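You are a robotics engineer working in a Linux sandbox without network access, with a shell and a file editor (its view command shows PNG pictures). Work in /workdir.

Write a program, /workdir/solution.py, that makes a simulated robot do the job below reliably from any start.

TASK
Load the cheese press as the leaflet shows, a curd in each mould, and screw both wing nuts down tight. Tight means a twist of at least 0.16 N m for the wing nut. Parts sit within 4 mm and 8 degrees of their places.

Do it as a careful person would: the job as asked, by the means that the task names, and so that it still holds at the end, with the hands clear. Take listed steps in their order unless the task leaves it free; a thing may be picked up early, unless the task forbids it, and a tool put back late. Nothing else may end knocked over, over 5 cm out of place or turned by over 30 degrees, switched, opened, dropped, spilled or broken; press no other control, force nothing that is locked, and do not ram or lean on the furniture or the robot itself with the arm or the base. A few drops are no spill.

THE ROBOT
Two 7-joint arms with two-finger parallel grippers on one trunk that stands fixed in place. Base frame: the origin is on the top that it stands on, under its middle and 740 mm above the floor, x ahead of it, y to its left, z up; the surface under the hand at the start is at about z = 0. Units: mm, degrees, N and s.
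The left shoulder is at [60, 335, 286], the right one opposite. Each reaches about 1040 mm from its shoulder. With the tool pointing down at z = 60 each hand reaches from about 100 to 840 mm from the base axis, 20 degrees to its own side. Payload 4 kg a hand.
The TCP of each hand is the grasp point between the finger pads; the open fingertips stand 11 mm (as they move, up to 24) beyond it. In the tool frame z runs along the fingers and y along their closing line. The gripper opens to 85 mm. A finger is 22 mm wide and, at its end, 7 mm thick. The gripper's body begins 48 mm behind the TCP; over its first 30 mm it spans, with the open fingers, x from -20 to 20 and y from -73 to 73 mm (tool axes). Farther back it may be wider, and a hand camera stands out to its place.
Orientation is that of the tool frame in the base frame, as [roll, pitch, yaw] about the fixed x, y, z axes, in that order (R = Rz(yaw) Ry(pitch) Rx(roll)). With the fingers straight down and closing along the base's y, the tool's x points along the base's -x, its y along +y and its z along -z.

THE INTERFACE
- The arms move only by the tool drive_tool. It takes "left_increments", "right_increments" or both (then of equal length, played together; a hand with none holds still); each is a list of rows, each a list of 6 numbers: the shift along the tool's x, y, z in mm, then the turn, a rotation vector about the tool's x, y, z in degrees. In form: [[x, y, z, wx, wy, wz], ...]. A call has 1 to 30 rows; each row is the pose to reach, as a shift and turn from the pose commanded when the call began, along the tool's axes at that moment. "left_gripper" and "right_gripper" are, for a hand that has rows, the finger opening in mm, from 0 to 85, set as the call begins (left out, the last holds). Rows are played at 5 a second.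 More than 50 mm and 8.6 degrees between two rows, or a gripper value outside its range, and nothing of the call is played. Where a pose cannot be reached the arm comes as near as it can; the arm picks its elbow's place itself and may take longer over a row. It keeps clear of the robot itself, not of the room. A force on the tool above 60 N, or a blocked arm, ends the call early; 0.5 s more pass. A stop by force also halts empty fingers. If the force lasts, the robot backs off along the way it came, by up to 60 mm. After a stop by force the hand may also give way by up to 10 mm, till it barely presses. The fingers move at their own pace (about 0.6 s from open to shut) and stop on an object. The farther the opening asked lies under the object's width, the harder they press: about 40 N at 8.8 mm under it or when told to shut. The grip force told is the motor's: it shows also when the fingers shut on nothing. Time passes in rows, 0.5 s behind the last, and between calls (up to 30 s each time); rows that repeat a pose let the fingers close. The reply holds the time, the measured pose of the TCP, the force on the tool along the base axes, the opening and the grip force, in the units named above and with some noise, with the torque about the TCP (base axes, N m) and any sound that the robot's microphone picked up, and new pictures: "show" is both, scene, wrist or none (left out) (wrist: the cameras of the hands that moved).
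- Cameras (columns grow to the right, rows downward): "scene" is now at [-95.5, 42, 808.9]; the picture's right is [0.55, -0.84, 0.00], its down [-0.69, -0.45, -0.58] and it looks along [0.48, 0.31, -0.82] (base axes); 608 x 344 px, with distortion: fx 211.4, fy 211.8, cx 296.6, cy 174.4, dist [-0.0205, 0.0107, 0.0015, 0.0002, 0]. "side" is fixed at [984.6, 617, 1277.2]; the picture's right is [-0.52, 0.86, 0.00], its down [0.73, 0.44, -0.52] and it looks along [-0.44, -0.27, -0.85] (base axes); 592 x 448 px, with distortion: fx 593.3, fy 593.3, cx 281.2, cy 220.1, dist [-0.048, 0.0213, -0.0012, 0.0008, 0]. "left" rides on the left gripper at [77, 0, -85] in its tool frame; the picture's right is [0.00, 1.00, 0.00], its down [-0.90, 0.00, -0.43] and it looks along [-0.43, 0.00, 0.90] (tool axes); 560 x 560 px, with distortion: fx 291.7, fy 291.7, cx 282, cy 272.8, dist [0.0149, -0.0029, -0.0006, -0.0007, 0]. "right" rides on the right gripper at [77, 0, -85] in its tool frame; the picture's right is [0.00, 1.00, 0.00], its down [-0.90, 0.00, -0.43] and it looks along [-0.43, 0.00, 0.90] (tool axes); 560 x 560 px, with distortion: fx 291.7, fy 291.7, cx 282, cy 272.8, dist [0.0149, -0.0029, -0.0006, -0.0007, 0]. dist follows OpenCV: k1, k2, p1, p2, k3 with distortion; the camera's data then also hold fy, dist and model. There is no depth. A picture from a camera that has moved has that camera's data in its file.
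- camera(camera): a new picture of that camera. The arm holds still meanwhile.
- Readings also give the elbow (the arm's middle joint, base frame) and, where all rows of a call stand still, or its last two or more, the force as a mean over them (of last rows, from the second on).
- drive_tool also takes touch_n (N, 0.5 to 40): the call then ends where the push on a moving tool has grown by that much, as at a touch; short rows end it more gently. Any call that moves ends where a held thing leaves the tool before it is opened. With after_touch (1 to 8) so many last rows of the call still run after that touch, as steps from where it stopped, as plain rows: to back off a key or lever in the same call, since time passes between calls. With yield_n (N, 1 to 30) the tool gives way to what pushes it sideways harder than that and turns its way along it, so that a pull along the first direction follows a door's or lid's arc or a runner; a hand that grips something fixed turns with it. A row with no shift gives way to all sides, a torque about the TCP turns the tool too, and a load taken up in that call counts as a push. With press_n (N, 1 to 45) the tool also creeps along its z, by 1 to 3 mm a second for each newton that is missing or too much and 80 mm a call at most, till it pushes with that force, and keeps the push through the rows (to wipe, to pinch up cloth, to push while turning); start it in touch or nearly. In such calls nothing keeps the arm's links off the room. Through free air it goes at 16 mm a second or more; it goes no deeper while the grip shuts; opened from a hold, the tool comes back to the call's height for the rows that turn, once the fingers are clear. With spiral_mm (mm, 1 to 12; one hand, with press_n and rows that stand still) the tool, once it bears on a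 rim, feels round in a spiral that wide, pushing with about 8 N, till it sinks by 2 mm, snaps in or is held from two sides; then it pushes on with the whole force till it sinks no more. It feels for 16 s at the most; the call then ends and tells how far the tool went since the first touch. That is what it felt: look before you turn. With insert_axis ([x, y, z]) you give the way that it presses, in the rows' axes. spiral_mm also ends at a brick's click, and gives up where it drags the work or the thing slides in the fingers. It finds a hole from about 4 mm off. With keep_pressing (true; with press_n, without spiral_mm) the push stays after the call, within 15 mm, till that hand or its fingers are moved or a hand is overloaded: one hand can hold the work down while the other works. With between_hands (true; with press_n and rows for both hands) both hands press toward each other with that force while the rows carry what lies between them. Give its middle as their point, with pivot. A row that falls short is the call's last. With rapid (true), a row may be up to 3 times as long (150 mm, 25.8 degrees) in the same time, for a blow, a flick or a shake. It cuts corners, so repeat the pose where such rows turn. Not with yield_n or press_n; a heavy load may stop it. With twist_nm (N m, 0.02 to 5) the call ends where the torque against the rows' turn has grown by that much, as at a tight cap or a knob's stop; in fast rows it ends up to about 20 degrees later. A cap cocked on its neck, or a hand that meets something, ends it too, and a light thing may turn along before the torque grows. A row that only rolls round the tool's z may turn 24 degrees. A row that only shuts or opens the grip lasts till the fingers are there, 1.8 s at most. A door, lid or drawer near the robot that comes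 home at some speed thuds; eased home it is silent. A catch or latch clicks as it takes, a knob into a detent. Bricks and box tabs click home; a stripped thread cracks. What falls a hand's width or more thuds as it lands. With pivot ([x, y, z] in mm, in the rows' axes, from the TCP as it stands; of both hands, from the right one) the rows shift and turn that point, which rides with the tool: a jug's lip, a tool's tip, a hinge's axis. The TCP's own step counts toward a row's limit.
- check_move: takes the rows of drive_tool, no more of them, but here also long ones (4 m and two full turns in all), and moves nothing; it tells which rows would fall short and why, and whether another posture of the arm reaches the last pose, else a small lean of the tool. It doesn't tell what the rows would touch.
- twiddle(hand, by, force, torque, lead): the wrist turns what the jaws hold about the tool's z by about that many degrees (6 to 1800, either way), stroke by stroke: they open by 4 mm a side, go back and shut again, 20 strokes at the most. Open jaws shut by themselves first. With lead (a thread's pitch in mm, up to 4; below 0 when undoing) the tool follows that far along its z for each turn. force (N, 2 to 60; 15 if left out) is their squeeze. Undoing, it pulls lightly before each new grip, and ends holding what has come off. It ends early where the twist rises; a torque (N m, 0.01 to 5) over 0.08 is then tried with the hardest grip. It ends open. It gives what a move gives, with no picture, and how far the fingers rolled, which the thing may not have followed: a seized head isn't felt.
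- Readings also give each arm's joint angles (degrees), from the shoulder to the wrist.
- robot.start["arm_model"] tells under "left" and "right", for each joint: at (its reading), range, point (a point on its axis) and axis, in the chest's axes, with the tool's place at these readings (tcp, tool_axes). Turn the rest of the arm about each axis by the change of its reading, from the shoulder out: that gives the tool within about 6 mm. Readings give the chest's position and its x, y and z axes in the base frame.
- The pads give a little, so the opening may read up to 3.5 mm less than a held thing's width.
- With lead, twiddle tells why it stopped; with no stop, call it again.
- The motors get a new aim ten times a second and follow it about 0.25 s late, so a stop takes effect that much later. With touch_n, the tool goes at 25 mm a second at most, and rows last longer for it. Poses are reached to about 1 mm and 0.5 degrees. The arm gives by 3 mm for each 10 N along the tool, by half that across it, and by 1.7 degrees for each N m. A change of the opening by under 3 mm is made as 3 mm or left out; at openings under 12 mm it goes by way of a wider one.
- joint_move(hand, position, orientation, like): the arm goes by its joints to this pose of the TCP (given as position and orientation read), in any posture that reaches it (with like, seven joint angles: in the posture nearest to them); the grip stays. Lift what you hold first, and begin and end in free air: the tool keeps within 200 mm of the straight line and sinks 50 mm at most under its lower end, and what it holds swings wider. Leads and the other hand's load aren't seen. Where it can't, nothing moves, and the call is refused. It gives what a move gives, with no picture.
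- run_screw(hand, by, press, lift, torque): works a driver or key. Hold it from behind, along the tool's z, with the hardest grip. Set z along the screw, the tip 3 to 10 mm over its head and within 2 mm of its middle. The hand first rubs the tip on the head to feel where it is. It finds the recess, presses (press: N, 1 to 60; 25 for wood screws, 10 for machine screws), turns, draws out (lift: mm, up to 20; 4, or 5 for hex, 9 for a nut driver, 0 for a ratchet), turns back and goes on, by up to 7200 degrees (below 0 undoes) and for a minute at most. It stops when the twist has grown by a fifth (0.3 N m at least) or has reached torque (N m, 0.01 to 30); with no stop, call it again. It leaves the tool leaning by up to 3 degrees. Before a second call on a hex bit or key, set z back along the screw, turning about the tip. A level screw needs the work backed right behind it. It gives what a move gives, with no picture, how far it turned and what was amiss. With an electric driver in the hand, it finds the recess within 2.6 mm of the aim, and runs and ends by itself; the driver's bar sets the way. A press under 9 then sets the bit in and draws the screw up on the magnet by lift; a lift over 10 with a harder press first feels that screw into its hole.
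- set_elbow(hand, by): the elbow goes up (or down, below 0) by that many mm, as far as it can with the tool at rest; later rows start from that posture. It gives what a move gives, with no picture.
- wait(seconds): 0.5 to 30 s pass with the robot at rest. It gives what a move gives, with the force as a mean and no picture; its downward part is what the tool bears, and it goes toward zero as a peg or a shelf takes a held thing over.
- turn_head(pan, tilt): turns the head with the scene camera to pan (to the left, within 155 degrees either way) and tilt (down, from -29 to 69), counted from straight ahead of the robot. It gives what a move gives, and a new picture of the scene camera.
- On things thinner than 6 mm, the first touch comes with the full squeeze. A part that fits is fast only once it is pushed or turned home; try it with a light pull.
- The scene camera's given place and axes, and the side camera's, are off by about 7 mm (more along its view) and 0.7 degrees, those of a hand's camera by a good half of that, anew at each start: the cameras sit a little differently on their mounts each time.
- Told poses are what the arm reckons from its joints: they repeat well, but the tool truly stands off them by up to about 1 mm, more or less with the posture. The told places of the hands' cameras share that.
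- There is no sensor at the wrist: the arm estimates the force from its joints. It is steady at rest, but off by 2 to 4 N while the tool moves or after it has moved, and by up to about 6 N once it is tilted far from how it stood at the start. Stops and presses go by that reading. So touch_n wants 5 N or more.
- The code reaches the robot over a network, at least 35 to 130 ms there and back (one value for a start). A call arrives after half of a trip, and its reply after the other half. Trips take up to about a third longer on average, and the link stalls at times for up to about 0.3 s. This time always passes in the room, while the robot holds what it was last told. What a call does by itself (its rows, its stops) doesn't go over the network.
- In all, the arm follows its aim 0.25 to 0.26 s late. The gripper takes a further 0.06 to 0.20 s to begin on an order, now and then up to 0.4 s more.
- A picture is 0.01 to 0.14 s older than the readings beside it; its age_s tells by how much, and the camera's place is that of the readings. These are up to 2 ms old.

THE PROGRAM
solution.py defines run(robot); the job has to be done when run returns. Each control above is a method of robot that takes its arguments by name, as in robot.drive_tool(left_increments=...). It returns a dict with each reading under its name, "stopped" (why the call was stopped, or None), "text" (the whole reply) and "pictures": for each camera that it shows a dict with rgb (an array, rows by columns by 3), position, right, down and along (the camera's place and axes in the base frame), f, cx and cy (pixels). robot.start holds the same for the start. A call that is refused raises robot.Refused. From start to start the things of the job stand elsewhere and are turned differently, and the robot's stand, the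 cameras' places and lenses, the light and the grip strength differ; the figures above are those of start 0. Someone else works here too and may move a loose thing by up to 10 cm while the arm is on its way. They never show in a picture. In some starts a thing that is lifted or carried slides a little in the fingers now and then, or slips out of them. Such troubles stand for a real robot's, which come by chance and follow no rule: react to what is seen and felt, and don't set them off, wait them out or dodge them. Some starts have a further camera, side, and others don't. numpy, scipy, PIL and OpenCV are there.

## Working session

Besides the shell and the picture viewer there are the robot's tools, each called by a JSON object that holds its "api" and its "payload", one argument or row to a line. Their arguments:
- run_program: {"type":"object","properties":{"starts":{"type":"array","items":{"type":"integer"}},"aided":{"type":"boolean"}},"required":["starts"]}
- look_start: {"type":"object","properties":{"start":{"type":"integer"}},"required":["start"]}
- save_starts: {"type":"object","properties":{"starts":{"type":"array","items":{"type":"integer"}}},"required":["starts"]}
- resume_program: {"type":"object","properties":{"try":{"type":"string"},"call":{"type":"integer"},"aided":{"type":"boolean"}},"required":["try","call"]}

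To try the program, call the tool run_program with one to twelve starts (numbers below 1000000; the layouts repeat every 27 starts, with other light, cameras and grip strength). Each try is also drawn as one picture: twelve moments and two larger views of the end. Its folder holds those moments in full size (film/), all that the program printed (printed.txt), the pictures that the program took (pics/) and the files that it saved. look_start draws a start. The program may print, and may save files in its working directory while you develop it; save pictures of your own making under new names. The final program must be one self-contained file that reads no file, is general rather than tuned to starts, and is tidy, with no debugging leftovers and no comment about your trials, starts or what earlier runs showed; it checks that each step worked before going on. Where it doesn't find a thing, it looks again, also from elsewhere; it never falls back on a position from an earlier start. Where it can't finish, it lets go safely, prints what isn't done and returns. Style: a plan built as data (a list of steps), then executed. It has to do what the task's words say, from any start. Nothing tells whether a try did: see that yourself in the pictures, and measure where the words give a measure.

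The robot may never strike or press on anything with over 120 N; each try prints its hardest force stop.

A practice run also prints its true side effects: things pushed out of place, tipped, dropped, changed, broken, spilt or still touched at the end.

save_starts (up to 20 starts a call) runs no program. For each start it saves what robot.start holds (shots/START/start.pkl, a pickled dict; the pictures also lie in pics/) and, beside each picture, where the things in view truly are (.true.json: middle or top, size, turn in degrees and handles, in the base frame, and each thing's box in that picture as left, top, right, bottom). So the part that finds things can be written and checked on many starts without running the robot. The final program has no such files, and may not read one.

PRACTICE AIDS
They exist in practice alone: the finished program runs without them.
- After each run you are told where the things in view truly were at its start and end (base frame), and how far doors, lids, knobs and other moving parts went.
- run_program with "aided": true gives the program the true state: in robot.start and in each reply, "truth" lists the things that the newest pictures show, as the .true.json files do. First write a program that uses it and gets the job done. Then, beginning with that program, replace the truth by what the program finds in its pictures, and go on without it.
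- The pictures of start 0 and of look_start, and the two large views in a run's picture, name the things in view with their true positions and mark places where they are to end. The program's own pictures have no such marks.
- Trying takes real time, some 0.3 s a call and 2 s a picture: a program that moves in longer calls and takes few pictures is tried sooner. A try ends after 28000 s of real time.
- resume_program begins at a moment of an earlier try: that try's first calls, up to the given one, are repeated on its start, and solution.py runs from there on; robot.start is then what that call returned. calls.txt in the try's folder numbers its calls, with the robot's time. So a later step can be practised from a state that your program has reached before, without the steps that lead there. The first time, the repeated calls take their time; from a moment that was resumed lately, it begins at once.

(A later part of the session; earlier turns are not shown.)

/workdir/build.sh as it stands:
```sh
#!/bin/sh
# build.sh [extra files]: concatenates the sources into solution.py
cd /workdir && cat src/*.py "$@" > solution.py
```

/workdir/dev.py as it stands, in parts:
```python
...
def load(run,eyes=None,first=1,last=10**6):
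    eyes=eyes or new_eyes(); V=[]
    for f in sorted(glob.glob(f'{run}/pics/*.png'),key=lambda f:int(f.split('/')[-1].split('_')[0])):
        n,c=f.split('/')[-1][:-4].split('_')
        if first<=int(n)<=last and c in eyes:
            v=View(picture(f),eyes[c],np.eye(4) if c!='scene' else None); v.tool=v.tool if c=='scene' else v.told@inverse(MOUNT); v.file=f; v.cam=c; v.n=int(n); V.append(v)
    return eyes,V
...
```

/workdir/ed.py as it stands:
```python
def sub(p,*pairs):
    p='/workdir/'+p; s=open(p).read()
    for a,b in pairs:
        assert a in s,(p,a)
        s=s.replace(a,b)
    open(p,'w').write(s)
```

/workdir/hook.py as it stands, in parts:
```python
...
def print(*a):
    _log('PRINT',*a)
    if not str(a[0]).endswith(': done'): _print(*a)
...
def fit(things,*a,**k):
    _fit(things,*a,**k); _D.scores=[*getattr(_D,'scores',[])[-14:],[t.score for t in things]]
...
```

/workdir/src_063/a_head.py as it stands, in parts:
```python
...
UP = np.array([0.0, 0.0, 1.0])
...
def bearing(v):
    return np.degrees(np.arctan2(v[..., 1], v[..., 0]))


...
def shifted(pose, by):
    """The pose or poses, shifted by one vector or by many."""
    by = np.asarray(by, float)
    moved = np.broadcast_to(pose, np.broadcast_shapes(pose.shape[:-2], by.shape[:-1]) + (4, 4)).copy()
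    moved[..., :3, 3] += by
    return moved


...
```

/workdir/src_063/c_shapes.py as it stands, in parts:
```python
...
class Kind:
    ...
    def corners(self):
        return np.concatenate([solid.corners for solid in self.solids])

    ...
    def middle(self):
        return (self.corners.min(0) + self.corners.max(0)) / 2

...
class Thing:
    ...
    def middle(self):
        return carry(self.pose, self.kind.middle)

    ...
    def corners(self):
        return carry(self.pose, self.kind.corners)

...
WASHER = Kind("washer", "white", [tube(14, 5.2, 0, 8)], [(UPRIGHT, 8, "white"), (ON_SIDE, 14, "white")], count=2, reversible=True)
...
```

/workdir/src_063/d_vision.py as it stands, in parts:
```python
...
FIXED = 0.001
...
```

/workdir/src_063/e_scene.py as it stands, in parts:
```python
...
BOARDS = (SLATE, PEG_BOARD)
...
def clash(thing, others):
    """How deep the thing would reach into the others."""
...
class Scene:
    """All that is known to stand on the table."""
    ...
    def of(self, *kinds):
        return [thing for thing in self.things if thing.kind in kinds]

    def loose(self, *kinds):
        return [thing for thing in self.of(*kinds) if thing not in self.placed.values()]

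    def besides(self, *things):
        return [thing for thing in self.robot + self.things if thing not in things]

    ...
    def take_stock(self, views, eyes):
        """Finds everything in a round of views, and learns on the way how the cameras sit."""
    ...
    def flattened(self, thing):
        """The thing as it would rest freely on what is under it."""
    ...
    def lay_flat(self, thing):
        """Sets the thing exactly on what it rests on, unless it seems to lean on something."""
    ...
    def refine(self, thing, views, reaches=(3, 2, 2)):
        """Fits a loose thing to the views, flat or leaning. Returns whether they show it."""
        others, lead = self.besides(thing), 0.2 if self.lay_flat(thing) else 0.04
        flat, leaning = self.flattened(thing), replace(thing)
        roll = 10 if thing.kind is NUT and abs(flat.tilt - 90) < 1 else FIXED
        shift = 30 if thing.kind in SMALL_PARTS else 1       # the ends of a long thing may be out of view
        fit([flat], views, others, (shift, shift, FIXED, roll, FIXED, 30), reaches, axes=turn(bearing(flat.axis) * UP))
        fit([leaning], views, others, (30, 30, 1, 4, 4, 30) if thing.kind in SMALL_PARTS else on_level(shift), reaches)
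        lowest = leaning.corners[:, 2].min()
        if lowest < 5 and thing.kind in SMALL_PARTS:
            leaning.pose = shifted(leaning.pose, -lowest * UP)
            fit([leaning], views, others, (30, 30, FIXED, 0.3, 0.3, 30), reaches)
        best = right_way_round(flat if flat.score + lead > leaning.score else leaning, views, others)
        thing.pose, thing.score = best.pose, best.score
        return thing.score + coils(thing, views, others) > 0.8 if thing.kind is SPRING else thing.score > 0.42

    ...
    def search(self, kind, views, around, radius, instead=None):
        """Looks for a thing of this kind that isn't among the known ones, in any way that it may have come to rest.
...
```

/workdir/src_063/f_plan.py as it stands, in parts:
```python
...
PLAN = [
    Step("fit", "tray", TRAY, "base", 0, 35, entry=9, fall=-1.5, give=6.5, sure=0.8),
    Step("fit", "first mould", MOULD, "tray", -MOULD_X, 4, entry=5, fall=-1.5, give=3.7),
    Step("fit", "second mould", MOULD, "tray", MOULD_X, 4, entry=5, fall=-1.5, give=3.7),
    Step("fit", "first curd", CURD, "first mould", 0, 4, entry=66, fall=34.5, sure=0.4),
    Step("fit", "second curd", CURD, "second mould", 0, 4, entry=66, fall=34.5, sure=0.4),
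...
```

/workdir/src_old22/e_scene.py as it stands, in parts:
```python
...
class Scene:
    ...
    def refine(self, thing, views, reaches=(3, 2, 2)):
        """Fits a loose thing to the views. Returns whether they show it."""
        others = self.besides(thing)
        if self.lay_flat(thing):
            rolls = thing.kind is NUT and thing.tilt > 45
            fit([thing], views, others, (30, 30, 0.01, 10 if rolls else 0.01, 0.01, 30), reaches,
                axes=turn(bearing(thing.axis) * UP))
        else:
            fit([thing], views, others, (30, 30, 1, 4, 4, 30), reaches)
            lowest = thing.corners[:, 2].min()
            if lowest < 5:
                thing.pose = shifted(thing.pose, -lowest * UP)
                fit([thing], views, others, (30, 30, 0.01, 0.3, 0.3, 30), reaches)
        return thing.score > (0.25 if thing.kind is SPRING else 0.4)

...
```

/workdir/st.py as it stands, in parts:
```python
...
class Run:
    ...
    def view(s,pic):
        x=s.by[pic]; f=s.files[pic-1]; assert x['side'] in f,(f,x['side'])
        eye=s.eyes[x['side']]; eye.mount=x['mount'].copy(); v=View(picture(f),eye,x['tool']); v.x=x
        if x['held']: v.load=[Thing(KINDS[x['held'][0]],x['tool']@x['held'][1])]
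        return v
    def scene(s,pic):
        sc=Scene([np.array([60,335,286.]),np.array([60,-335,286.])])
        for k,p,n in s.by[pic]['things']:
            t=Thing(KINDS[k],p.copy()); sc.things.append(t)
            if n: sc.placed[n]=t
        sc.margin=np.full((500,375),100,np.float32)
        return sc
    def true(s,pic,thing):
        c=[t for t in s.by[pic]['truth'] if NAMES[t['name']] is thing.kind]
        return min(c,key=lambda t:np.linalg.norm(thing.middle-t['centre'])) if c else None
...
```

```bash
cd /workdir && cat > t2066.py <<'E'
from dev import *
run='runs/064_start2066'
eyes,V=load(run,last=62)
print([v.n for v in V])
sc=Scene([np.array([60,335,286.]),np.array([60,-335,286.])])
sc.take_stock(V,eyes.values())
print([(t.kind.name,t.middle.round()) for t in sc.of(*BOARDS)])
w=min(sc.of(WASHER),key=lambda t:np.linalg.norm(t.middle-[325,-537,8]))
def views(*ns): return [load(run,eyes,n,n)[1][0] for n in ns]
def show(m): print(m,w.middle,round(w.tilt,1),round(bearing(w.axis)),round(w.score,2))
show('survey')
for ns in [(404,),(413,),'s',(430,),(438,),'t',(538,),(543,),(545,)]:
    if isinstance(ns,str):
        W=views(*{'s':(417,421,425),'t':(442,449,456)}[ns]); f=sc.search(WASHER,W,w.middle,160,w); w.pose=f.pose; w.score=f.score; show(f'search {f.look:.2f}'); sc.lay_flat(w); show('laid'); continue
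    b=w.pose
    ok=sc.refine(w,views(*ns),(8,5,3,2)); show((ns,ok))
    if ok: sc.refine(w,views(*ns)); show('  again')
    else: w.pose=b
E
python3 t2066.py
```

```text
[7, 9, 13, 16, 18, 21, 26, 28, 31, 33, 36, 38, 40, 43, 45, 48, 50, 59, 61]
[('slate', array([372., 168.,   4.])), ('peg board', array([ 350., -453.,   12.]))]
survey [ 325.26 -537.06    7.9 ] 16.9 -171 0.96
((404,), np.True_) [ 325.68 -536.96    4.  ] 0.0 -150 0.9
  again [ 325.66 -536.98    4.  ] 0.0 -165 0.9
((413,), np.False_) [ 325.2  -536.87    4.  ] 0.0 -23 0.38
search 0.74 [ 325.55 -537.52    7.61] 15.0 -171 0.96
laid [ 325.55 -537.52    7.61] 15.0 -171 0.96
((430,), np.True_) [ 325.77 -537.42    4.  ] 0.0 -147 0.9
  again [ 325.74 -537.44    4.  ] 0.0 -158 0.9
((438,), np.False_) [ 325.44 -537.28    4.  ] 0.0 -5 0.38
search 0.74 [ 325.33 -537.55    8.11] 15.2 -176 0.96
laid [ 325.33 -537.55    8.11] 15.2 -176 0.96
((538,), np.True_) [ 325.72 -537.14    4.  ] 0.0 -160 0.9
  again [ 325.7  -537.15    4.  ] 0.0 -165 0.9
((543,), np.True_) [ 324.06 -537.4     4.  ] 0.0 160 0.61
  again [ 323.85 -537.45    4.  ] 0.0 174 0.62
((545,), np.True_) [ 323.02 -537.17    4.  ] 0.0 169 0.55
  again [ 322.52 -537.19    4.  ] 0.0 157 0.57
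```

```bash
cd /workdir && cat >> t2066.py <<'E'
def both(thing,W,reaches):
    others=sc.besides(thing)
    flat,leaning=sc.flattened(thing),replace(thing)
    fit([flat],W,others,(30,30,FIXED,FIXED,FIXED,30),reaches)
    fit([leaning],W,others,(30,30,1,4,4,30),reaches); s0=leaning.score
    low=leaning.corners[:,2].min(); leaning.pose=shifted(leaning.pose,-low*UP)
    fit([leaning],W,others,(30,30,FIXED,.3,.3,30),reaches)
    print(f'flat {flat.score:.3f} clash {clash(flat,others):.1f} lean {s0:.3f} {leaning.score:.3f} tilt {leaning.tilt:.1f} clash {clash(leaning,others):.1f}')
f=sc.search(WASHER,views(417,421,425),w.middle,160,w); w.pose=f.pose
for ns in [(404,),(413,),(430,),(543,),(545,),(417,421,425)]: both(w,views(*ns),(8,5,3,2))
E
python3 t2066.py | tail -6; cat rf.py | head -50; cat hook.py | head -70
```

```text
flat 0.897 clash 0.0 lean 0.904 0.904 tilt 15.1 clash 1.2
flat 0.368 clash 0.0 lean 0.907 0.907 tilt 17.7 clash 0.1
flat 0.898 clash 0.0 lean 0.904 0.904 tilt 14.8 clash 1.3
flat 0.611 clash 0.0 lean 0.901 0.901 tilt 16.9 clash 0.4
flat 0.420 clash 0.0 lean 0.900 0.900 tilt 17.5 clash 0.1
flat 0.911 clash 0.0 lean 0.959 0.957 tilt 15.4 clash 1.0
from st import *
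import collections
out=collections.defaultdict(list)
for run in sys.argv[1:]:
    r=Run(run); S_=[x for x in r.S if x['by'][0]=='pick' and not x['held']]
    for a,b in zip(S_,S_[1:]):
        if b['pic']!=a['pic']+1 or b['call']>a['call']+2: continue
        sc=r.scene(a['pic']); st={s.name:s for s in PLAN}[a['step']]
        th=min(sc.loose(st.kind),key=lambda t:np.linalg.norm(t.middle[:2]-a['tool'][:2,3])); t0=th.tilt
        V=[]
        for x in (a,b):
            V.append(r.view(x['pic'])); sc.refine(th,V[-1:],(8,5,3,2)); sc.refine(th,V)
        t=r.true(b['pic'],th); e=th.middle-t['centre']; tt=min(abs(th.tilt-t['tilt']),abs(180-th.tilt-t['tilt']))
        out[th.kind.name].append([*np.abs(e),tt,th.score])
        if np.abs(e).max()>1.6 or tt>3 or 3<t['tilt']<87: print(run,b['pic'],th.kind.name,e,round(t0),round(th.tilt),t['tilt'],round(th.score,2))
for k,v in out.items(): print(k,len(v),np.mean(v,0),np.max(v,0),np.min(v,0)[-1].round(2))

import pickle, sys, time, traceback
np.set_printoptions(suppress=True, precision=1, linewidth=220)
_N={'cheese follower':FOLLOWER,'cheese mould':MOULD,'cheese press base':BASE,'coil spring':SPRING,'fresh curd':CURD,'leaflet':LEAFLET,'pressing bar':BAR,'thick washer':WASHER,'whey tray':TRAY,'wing nut':NUT,'slate board':SLATE,'peg board':PEG_BOARD}
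class _D: trail=[]; calls=0; pics=0; truth=[]; states=[]; job=None; f=None; t=0
def _log(*a):
    if _D.f is None: _D.f=open('log.txt','w')
    _D.f.write(f'[{_D.calls} p{_D.pics} {_D.t:.0f}s] '+' '.join(f'{x:.2f}' if isinstance(x,float) else str(x) for x in a)+'\n'); _D.f.flush()
_print=print
def print(*a):
    _log('PRINT',*a)
    if not str(a[0]).endswith(': done'): _print(*a)
_call=Link.call
def _c(self,name,**k):
    r=_call(self,name,**k); _D.calls+=1; _D.t=r.get('time',_D.t)
    if r.get('pictures'): _D.pics+=1; _D.truth=r.get('truth',[])
    if r.get('stopped'): _log('  stop',r['stopped'][:70],'z',[r[s+'_position'][2] for s in('left','right')])
    if name=='check_move' and 'fall short' in r['text']: _log('  check',r['text'][:300])
    _D.trail.append({'name':name,'args':{a:b for a,b in k.items() if 'incre' not in a},**{a:b for a,b in r.items() if a not in('pictures','truth','text')},**({'text':r['text']} if name=='set_elbow' else {})})
    for key in r:
        if 'sound' in key or 'heard' in key: _log('  sound',r[key])
    return r
Link.call=_c
def _err(th):
    c=[t for t in _D.truth if _N[t['name']] is th.kind]
    if not c: return ''
    t=min(c,key=lambda t:np.linalg.norm(th.middle-t['centre']))
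    m=th.middle if th.kind is not BASE else np.r_[th.middle[:2],t['centre'][2]]
    return f"err {m-t['centre']} ttilt {t['tilt']}"+(f" dyaw {(bearing(th.pose[:3,0])-t['yaw']+45)%90-45:.1f}" if th.kind.period else '')
_look=Bench.look
def _l(self):
    v=_look(self); sc=self.scene; names={id(t):n for n,t in sc.placed.items()}; fr=sys._getframe(1); st=[]
    while fr: st.append(fr.f_code.co_name); fr=fr.f_back
    _D.states.append(dict(call=_D.calls,pic=_D.pics,by=[s for s in st if s[0] not in'_<'][:3],side=self.working.side,tool=v.tool,mount=v.eye.mount.copy(),tints=None,
        things=[(t.kind.name,t.pose.copy(),names.get(id(t))) for t in sc.things],held=self.grasp and (self.grasp.part.kind.name,self.grasp.held.copy()),truth=_D.truth,step=getattr(_D,'step',None)))
    pickle.dump(_D.states,open('states.pkl','wb')) if _D.pics%25==0 else 0
    return v
Bench.look=_l
def _wrap(cls,name,before=None,after=None):
    f=getattr(cls,name)
    def _g(self,*a,**k):
        b=before(self,*a,**k) if before else None
        r=f(self,*a,**k)
        if after: after(self,r,b,*a,**k)
        return r
    setattr(cls,name,_g)
def _adv(s,step): _D.step=step.name; _log('=====',step)
_wrap(Job,'fit_part',_adv); _wrap(Job,'tighten',_adv,lambda s,r,b,step:_log(' tight',r,s.scene.placed[step.name].pose[:3,3]))
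_wrap(Bench,'survey',None,lambda s,r,b:_log('survey',len(s.scene.things),[k.name for k in s.scene.missing()],[e.mount[:3,3] for e in s.eyes.values()]))
_wrap(Planner,'choose',None,lambda s,r,b,*a:r and _log('plan',r.grasp.arm.side,r.grasp.part.middle,'tilt',round(r.grasp.part.tilt),'hl',np.array(heading_and_lean(r.grasp.pose)),'final' if r.final else r.goal[:3,3],'hl',np.array(heading_and_lean(r.goal)),float(r.cost)))
_wrap(Scene,'refine',lambda s,t,*a:t.middle,lambda s,r,b,t,v,*a:_D.states and _D.states[-1]['by'][0]=='approach' and len(a)>0 and _log(' refine',t.kind.name,float(t.score),t.middle-b,'tilt',float(t.tilt),_err(t)))
_wrap(Hands,'pick',None,lambda s,r,b,*a:_log(' picked w',s.working.width,'F',s.working.reading('grasp_force'),'strain',float(s.working.strain())))
_fit=fit
def fit(things,*a,**k):
    _fit(things,*a,**k); _D.scores=[*getattr(_D,'scores',[])[-14:],[t.score for t in things]]
_sih=seen_in_hand
def seen_in_hand(load,view,m):
    p=_sih(load,view,m); sc=[x[0] for x in _D.scores[-len(m)-1:]]
    _log(' hold',float(sc[0]),*[float(max([0]+[c for c,h in zip(sc[1:],m) if h[i]])) for i in (1,0,2)],'d',carry(p,load.kind.middle)-load.middle,'rot',Rotation.from_matrix(p[:3,:3]@load.pose[:3,:3].T).as_rotvec(degrees=True),_err(Thing(load.kind,view.tool@p))); return p
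_wrap(Scene,'fit_press',lambda s,v,u:u.middle,lambda s,r,b,v,u:_log(' press',r,*[f'{max(x):.2f}/{sum(x):.2f}' for x in _D.scores[-2-(r and u.kind is not BASE):]],u.kind.name,'d',(u.middle-b)[:2],_err(u)))
_wrap(Hands,'lower',None,lambda s,r,b,*a,**k:(abs(r)>.01 or k) and _log(' lower',k,float(r),'F',s.working.reading('ft_force')))
_wrap(Hands,'offer',None,lambda s,r,b,*a,**k:r or _log(' OFFER failed'))
_wrap(Job,'seated',None,lambda s,r,b,step,p,v:_log(' seated',len(v),float(r.score),r.pose[:3,3]-s.planner.seat(step)[:3,3],_err(r)))
_rock=rock
def rock(t,*a):
    r=_rock(t,*a)
    if sys._getframe(1).f_code.co_name=='in_place': _log(' askew',float(r.score),r.middle-t.middle,float(r.tilt))
    return r
_wrap(Hands,'start_thread',None,lambda s,r,b,*a:_log(' thread',r,s.working.pose[:3,3],s.working.reading('ft_force')))
_wrap(Arm,'roll',None,lambda s,r,b,by,*a,**k:(by>0 or by==-10) and _log(' roll',float(by),'Tz',s.reading('wrist_torque')[2],'w',s.width,'q7',s.reading('joint angles')[6],s.reading('ft_force')))
```

```bash
cd /workdir && cat par.sh; R=$(ls -d runs/0{39,40,41,44,45,46,51,62}_start*/ | while read d; do [ -f $d/states.pkl ] && echo ${d%/}; done); echo $R | wc -w; nproc; sed -n 1,30p st.py; echo "$R" > /tmp/R.txt
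```

```text
#!/bin/bash
# par.sh script runs...: two processes
s=$1; shift; n=$(( ($#+1)/2 )); A=("$@")
OMP_NUM_THREADS=1 OPENBLAS_NUM_THREADS=1 python $s "${A[@]:0:$n}" >/tmp/o1 2>&1 & OMP_NUM_THREADS=1 OPENBLAS_NUM_THREADS=1 python $s "${A[@]:$n}" >/tmp/o2 2>&1; wait; cat /tmp/o1 /tmp/o2
78
2
from dev import *
import pickle
KINDS={k.name:k for k in NAMES.values()}
class Run:
    def __init__(s,run):
        s.run='runs/'+run if '/' not in run else run
        s.S=pickle.load(open(s.run+'/states.pkl','rb'))
        s.files=[f for f in sorted(glob.glob(s.run+'/pics/*.png'),key=lambda f:int(f.split('/')[-1].split('_')[0])) if not f.split('/')[-1].startswith('000')]
        s.eyes=new_eyes(); s.by={x['pic']:x for x in s.S}
        n=[x['pic'] for x in s.S if x['by'][0]=='round_of_views'][:26:2]
        for p in n: s.view(p)
    def view(s,pic):
        x=s.by[pic]; f=s.files[pic-1]; assert x['side'] in f,(f,x['side'])
        eye=s.eyes[x['side']]; eye.mount=x['mount'].copy(); v=View(picture(f),eye,x['tool']); v.x=x
        if x['held']: v.load=[Thing(KINDS[x['held'][0]],x['tool']@x['held'][1])]
        return v
    def scene(s,pic):
        sc=Scene([np.array([60,335,286.]),np.array([60,-335,286.])])
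        for k,p,n in s.by[pic]['things']:
            t=Thing(KINDS[k],p.copy()); sc.things.append(t)
            if n: sc.placed[n]=t
        sc.margin=np.full((500,375),100,np.float32)
        return sc
    def true(s,pic,thing):
        c=[t for t in s.by[pic]['truth'] if NAMES[t['name']] is thing.kind]
        return min(c,key=lambda t:np.linalg.norm(thing.middle-t['centre'])) if c else None
def overlay(v,things,others,centre,half,size=560,reach=3):
    uv,l=v.project(centre); sc=size/(2*half)
    im=cv2.resize(v.rgb[...,::-1].copy(),None,fx=sc,fy=sc,interpolation=cv2.INTER_CUBIC)
    for t in things:
```

```bash
cd /workdir && cat > rf2.py <<'E'
from st import *
import inspect,textwrap
code=textwrap.dedent(inspect.getsource(Scene.refine))
assert 'else 0.04\n' in code
ns=dict(vars(S)); exec(code.replace('else 0.04\n','else 0.04 if len(views) > 2 else -0.02\n'),ns); new=ns['refine']
n=m=0
for run in sys.argv[1:]:
    r=Run(run); S_=[x for x in r.S if x['by'][0] in('pick','approach') and not x['held']]
    for a,b in zip(S_,S_[1:]):
        if b['pic']!=a['pic']+1 or b['call']>a['call']+2: continue
        res=[]; n+=1
        for f in (Scene.refine,new):
            sc=r.scene(a['pic']); st={s.name:s for s in PLAN}[a['step']]
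            th=min(sc.loose(st.kind),key=lambda t:np.linalg.norm(t.middle[:2]-a['tool'][:2,3])); t0=th.tilt
            if sc.lay_flat(th): break
            V=[]
            for x in (a,b):
                V.append(r.view(x['pic'])); f(sc,th,V[-1:],(8,5,3,2)); f(sc,th,V)
            t=r.true(b['pic'],th)
            if not t: break
            res.append(f"{np.linalg.norm(th.middle-t['centre']):.1f}mm tilt {th.tilt:.0f}")
        if res: m+=1; print('DIFF' if res[0]!=res[1] else 'same',run[5:],b['pic'],th.kind.name,'t0',round(t0),'true',t['tilt'],res)
print(n,m)
E
time ./par.sh rf2.py $(cat /tmp/R.txt) > /tmp/rf2.txt; grep -c same /tmp/rf2.txt; grep -v same /tmp/rf2.txt | tail -40
```

```text
39
DIFF 040_start109 212 spring t0 97 true 90 ['1.3mm tilt 90', '3.0mm tilt 90']
809 24
DIFF 046_start148 66 spring t0 89 true 90 ['2.0mm tilt 90', '1.9mm tilt 90']
627 17
real	0m23.905s
user	0m37.282s
sys	0m2.627s
```

```bash
cd /workdir && python3 - <<'E'
from ed import sub
sub('src/e_scene.py',("""        others, lead = self.besides(thing), 0.2 if self.lay_flat(thing) else 0.04
""","""        others = self.besides(thing)
        lead = 0.2 if self.lay_flat(thing) else 0.04 if len(views) > 2 else -0.02       # from one side a lean may not show
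"""))
E
python3 t2066.py | sed -n 3,22p; grep -l "left the tool" runs/*/printed.txt | wc -l; cat runs/*/printed.txt | grep -E "left the tool|slipped" | sed -E 's/:.*//; s/(first|second) //' | sort | uniq -c; grep -h "Stopped" runs/0[3-6]*/printed.txt | cut -c1-60 | sort | uniq -c
```

```text
survey [ 325.26 -537.06    7.9 ] 16.9 -171 0.96
((404,), np.True_) [ 325.7  -536.98    7.81] 16.4 -159 0.9
  again [ 325.7  -536.97    7.74] 16.1 -159 0.9
((413,), np.True_) [ 325.31 -536.92    8.09] 17.7 -169 0.91
  again [ 325.33 -536.92    8.11] 17.8 -169 0.91
search 0.74 [ 325.55 -537.51    7.62] 15.0 -171 0.96
laid [ 325.55 -537.51    7.62] 15.0 -171 0.96
((430,), np.True_) [ 325.84 -537.4     7.48] 14.9 -158 0.9
  again [ 325.83 -537.38    7.48] 14.9 -157 0.9
((438,), np.True_) [ 325.54 -537.16    8.05] 17.6 -170 0.91
  again [ 325.59 -537.14    8.09] 17.8 -170 0.91
search 0.73 [ 325.33 -537.55    8.11] 15.2 -176 0.96
laid [ 325.33 -537.55    8.11] 15.2 -176 0.96
((538,), np.True_) [ 325.74 -537.15    7.52] 15.1 -159 0.9
  again [ 325.73 -537.14    7.53] 15.2 -157 0.9
((543,), np.True_) [ 325.22 -537.13    7.91] 17.0 -168 0.9
  again [ 325.28 -537.14    7.98] 17.2 -169 0.9
((545,), np.True_) [ 325.35 -536.87    8.08] 17.7 -169 0.9
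  again [ 325.35 -536.87    8.09] 17.7 -169 0.9
flat 0.897 clash 0.0 lean 0.904 0.904 tilt 15.2 clash 1.4
55
      1     raise (Dropped if "left the tool" in stopped else Trouble)(stopped)
      1 140.7 left [530.7, -88.5, 240.2] [-179.9, -0.1, -179.9] F [0.6, 0.9, -0.8] T [-0.1, 0.15, -0.03] w 38.8 0.1 stopped in row 4 (left hand)
      1 3 [298.0, -197.0, 221.0] 103.0 [(109.0, -98.0), (151.0, -98.0), (205.0, -82.0), (205.0, -24.0)] hd 56.7 T [0.06, -0.24, 0.65] [-0.5, -0.4, 0.7] 27.7 stopped in row 5 (right hand)
      1 407 l [498.5, 81.6, 231.6] [179.9, -54.9, -89.9] F [1.4, -1.2, -1.2] Tz -0.22 w 9.9 0.1 stopped in row 5 (left hand)
      1 57.7 left [284.8, 443.5, 320.3] [179.8, -0.3, 179.9] F [0.6, 0.5, -0.7] T [-0.19, 0.29, 0.0] w 52.4 0.0 stopped in row 7 (left hand)
      1 782 r [298.4, -196.6, 234.7] [180.0, -0.2, 56.7] F [-0.5, -0.4, 0.7] Tz 0.65 w 27.7 16.7 stopped in row 5 (right hand)
      1 785 r [298.9, -197.0, 235.0] [-180.0, -0.2, 67.6] F [1.7, -0.2, -1.2] Tz 0.01 w 25.1 0.0 stopped in row 5 (right hand)
      1 back [298.0, -197.0, 221.0] 103.0 [(109.0, -98.0), (151.0, -98.0), (205.0, -82.0), (205.0, -24.0)] hd 67.6 T [-0.09, 0.29, 0.01] [1.7, -0.2, -1.2] 25.1 stopped in row 5 (right hand)
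      1 bar
      2 curd
      8 fit the bar
     17 fit the curd
     11 fit the follower
     24 fit the mould
      9 fit the spring
      5 fit the tray
      7 fit the washer
     23 fit the wing nut
      3 tray
      2 Stopped: no way was found to fit the bar. Not done: fit the 
      1 Stopped: no way was found to fit the second curd. Not done: 
      1 Stopped: no way was found to fit the second mould. Not done:
      1 Stopped: no way was found to fit the second wing nut. Not do
      2 Stopped: no way was found to fit the tray. Not done: fit the
      1 Stopped: the curd was not found. Not done: fit the first cur
      1 Stopped: the curd was not found. Not done: fit the second cu
      1 Stopped: the left arm fell short by 10 mm. Not done: fit the
      2 Stopped: the mould was not found. Not done: fit the first mo
      5 Stopped: the pressing bar was not found. Not done: fit the b
      3 Stopped: the whey tray was not found. Not done: fit the tray
      1 Stopped: the wing nut was not found. Not done: fit the secon
```

```bash
cd /workdir && ./build.sh && awk 'length>130' solution.py | wc -l && python3 -c "import solution" && cp solution.py final_065.py && cp -r src src_065
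```

```text
0
```

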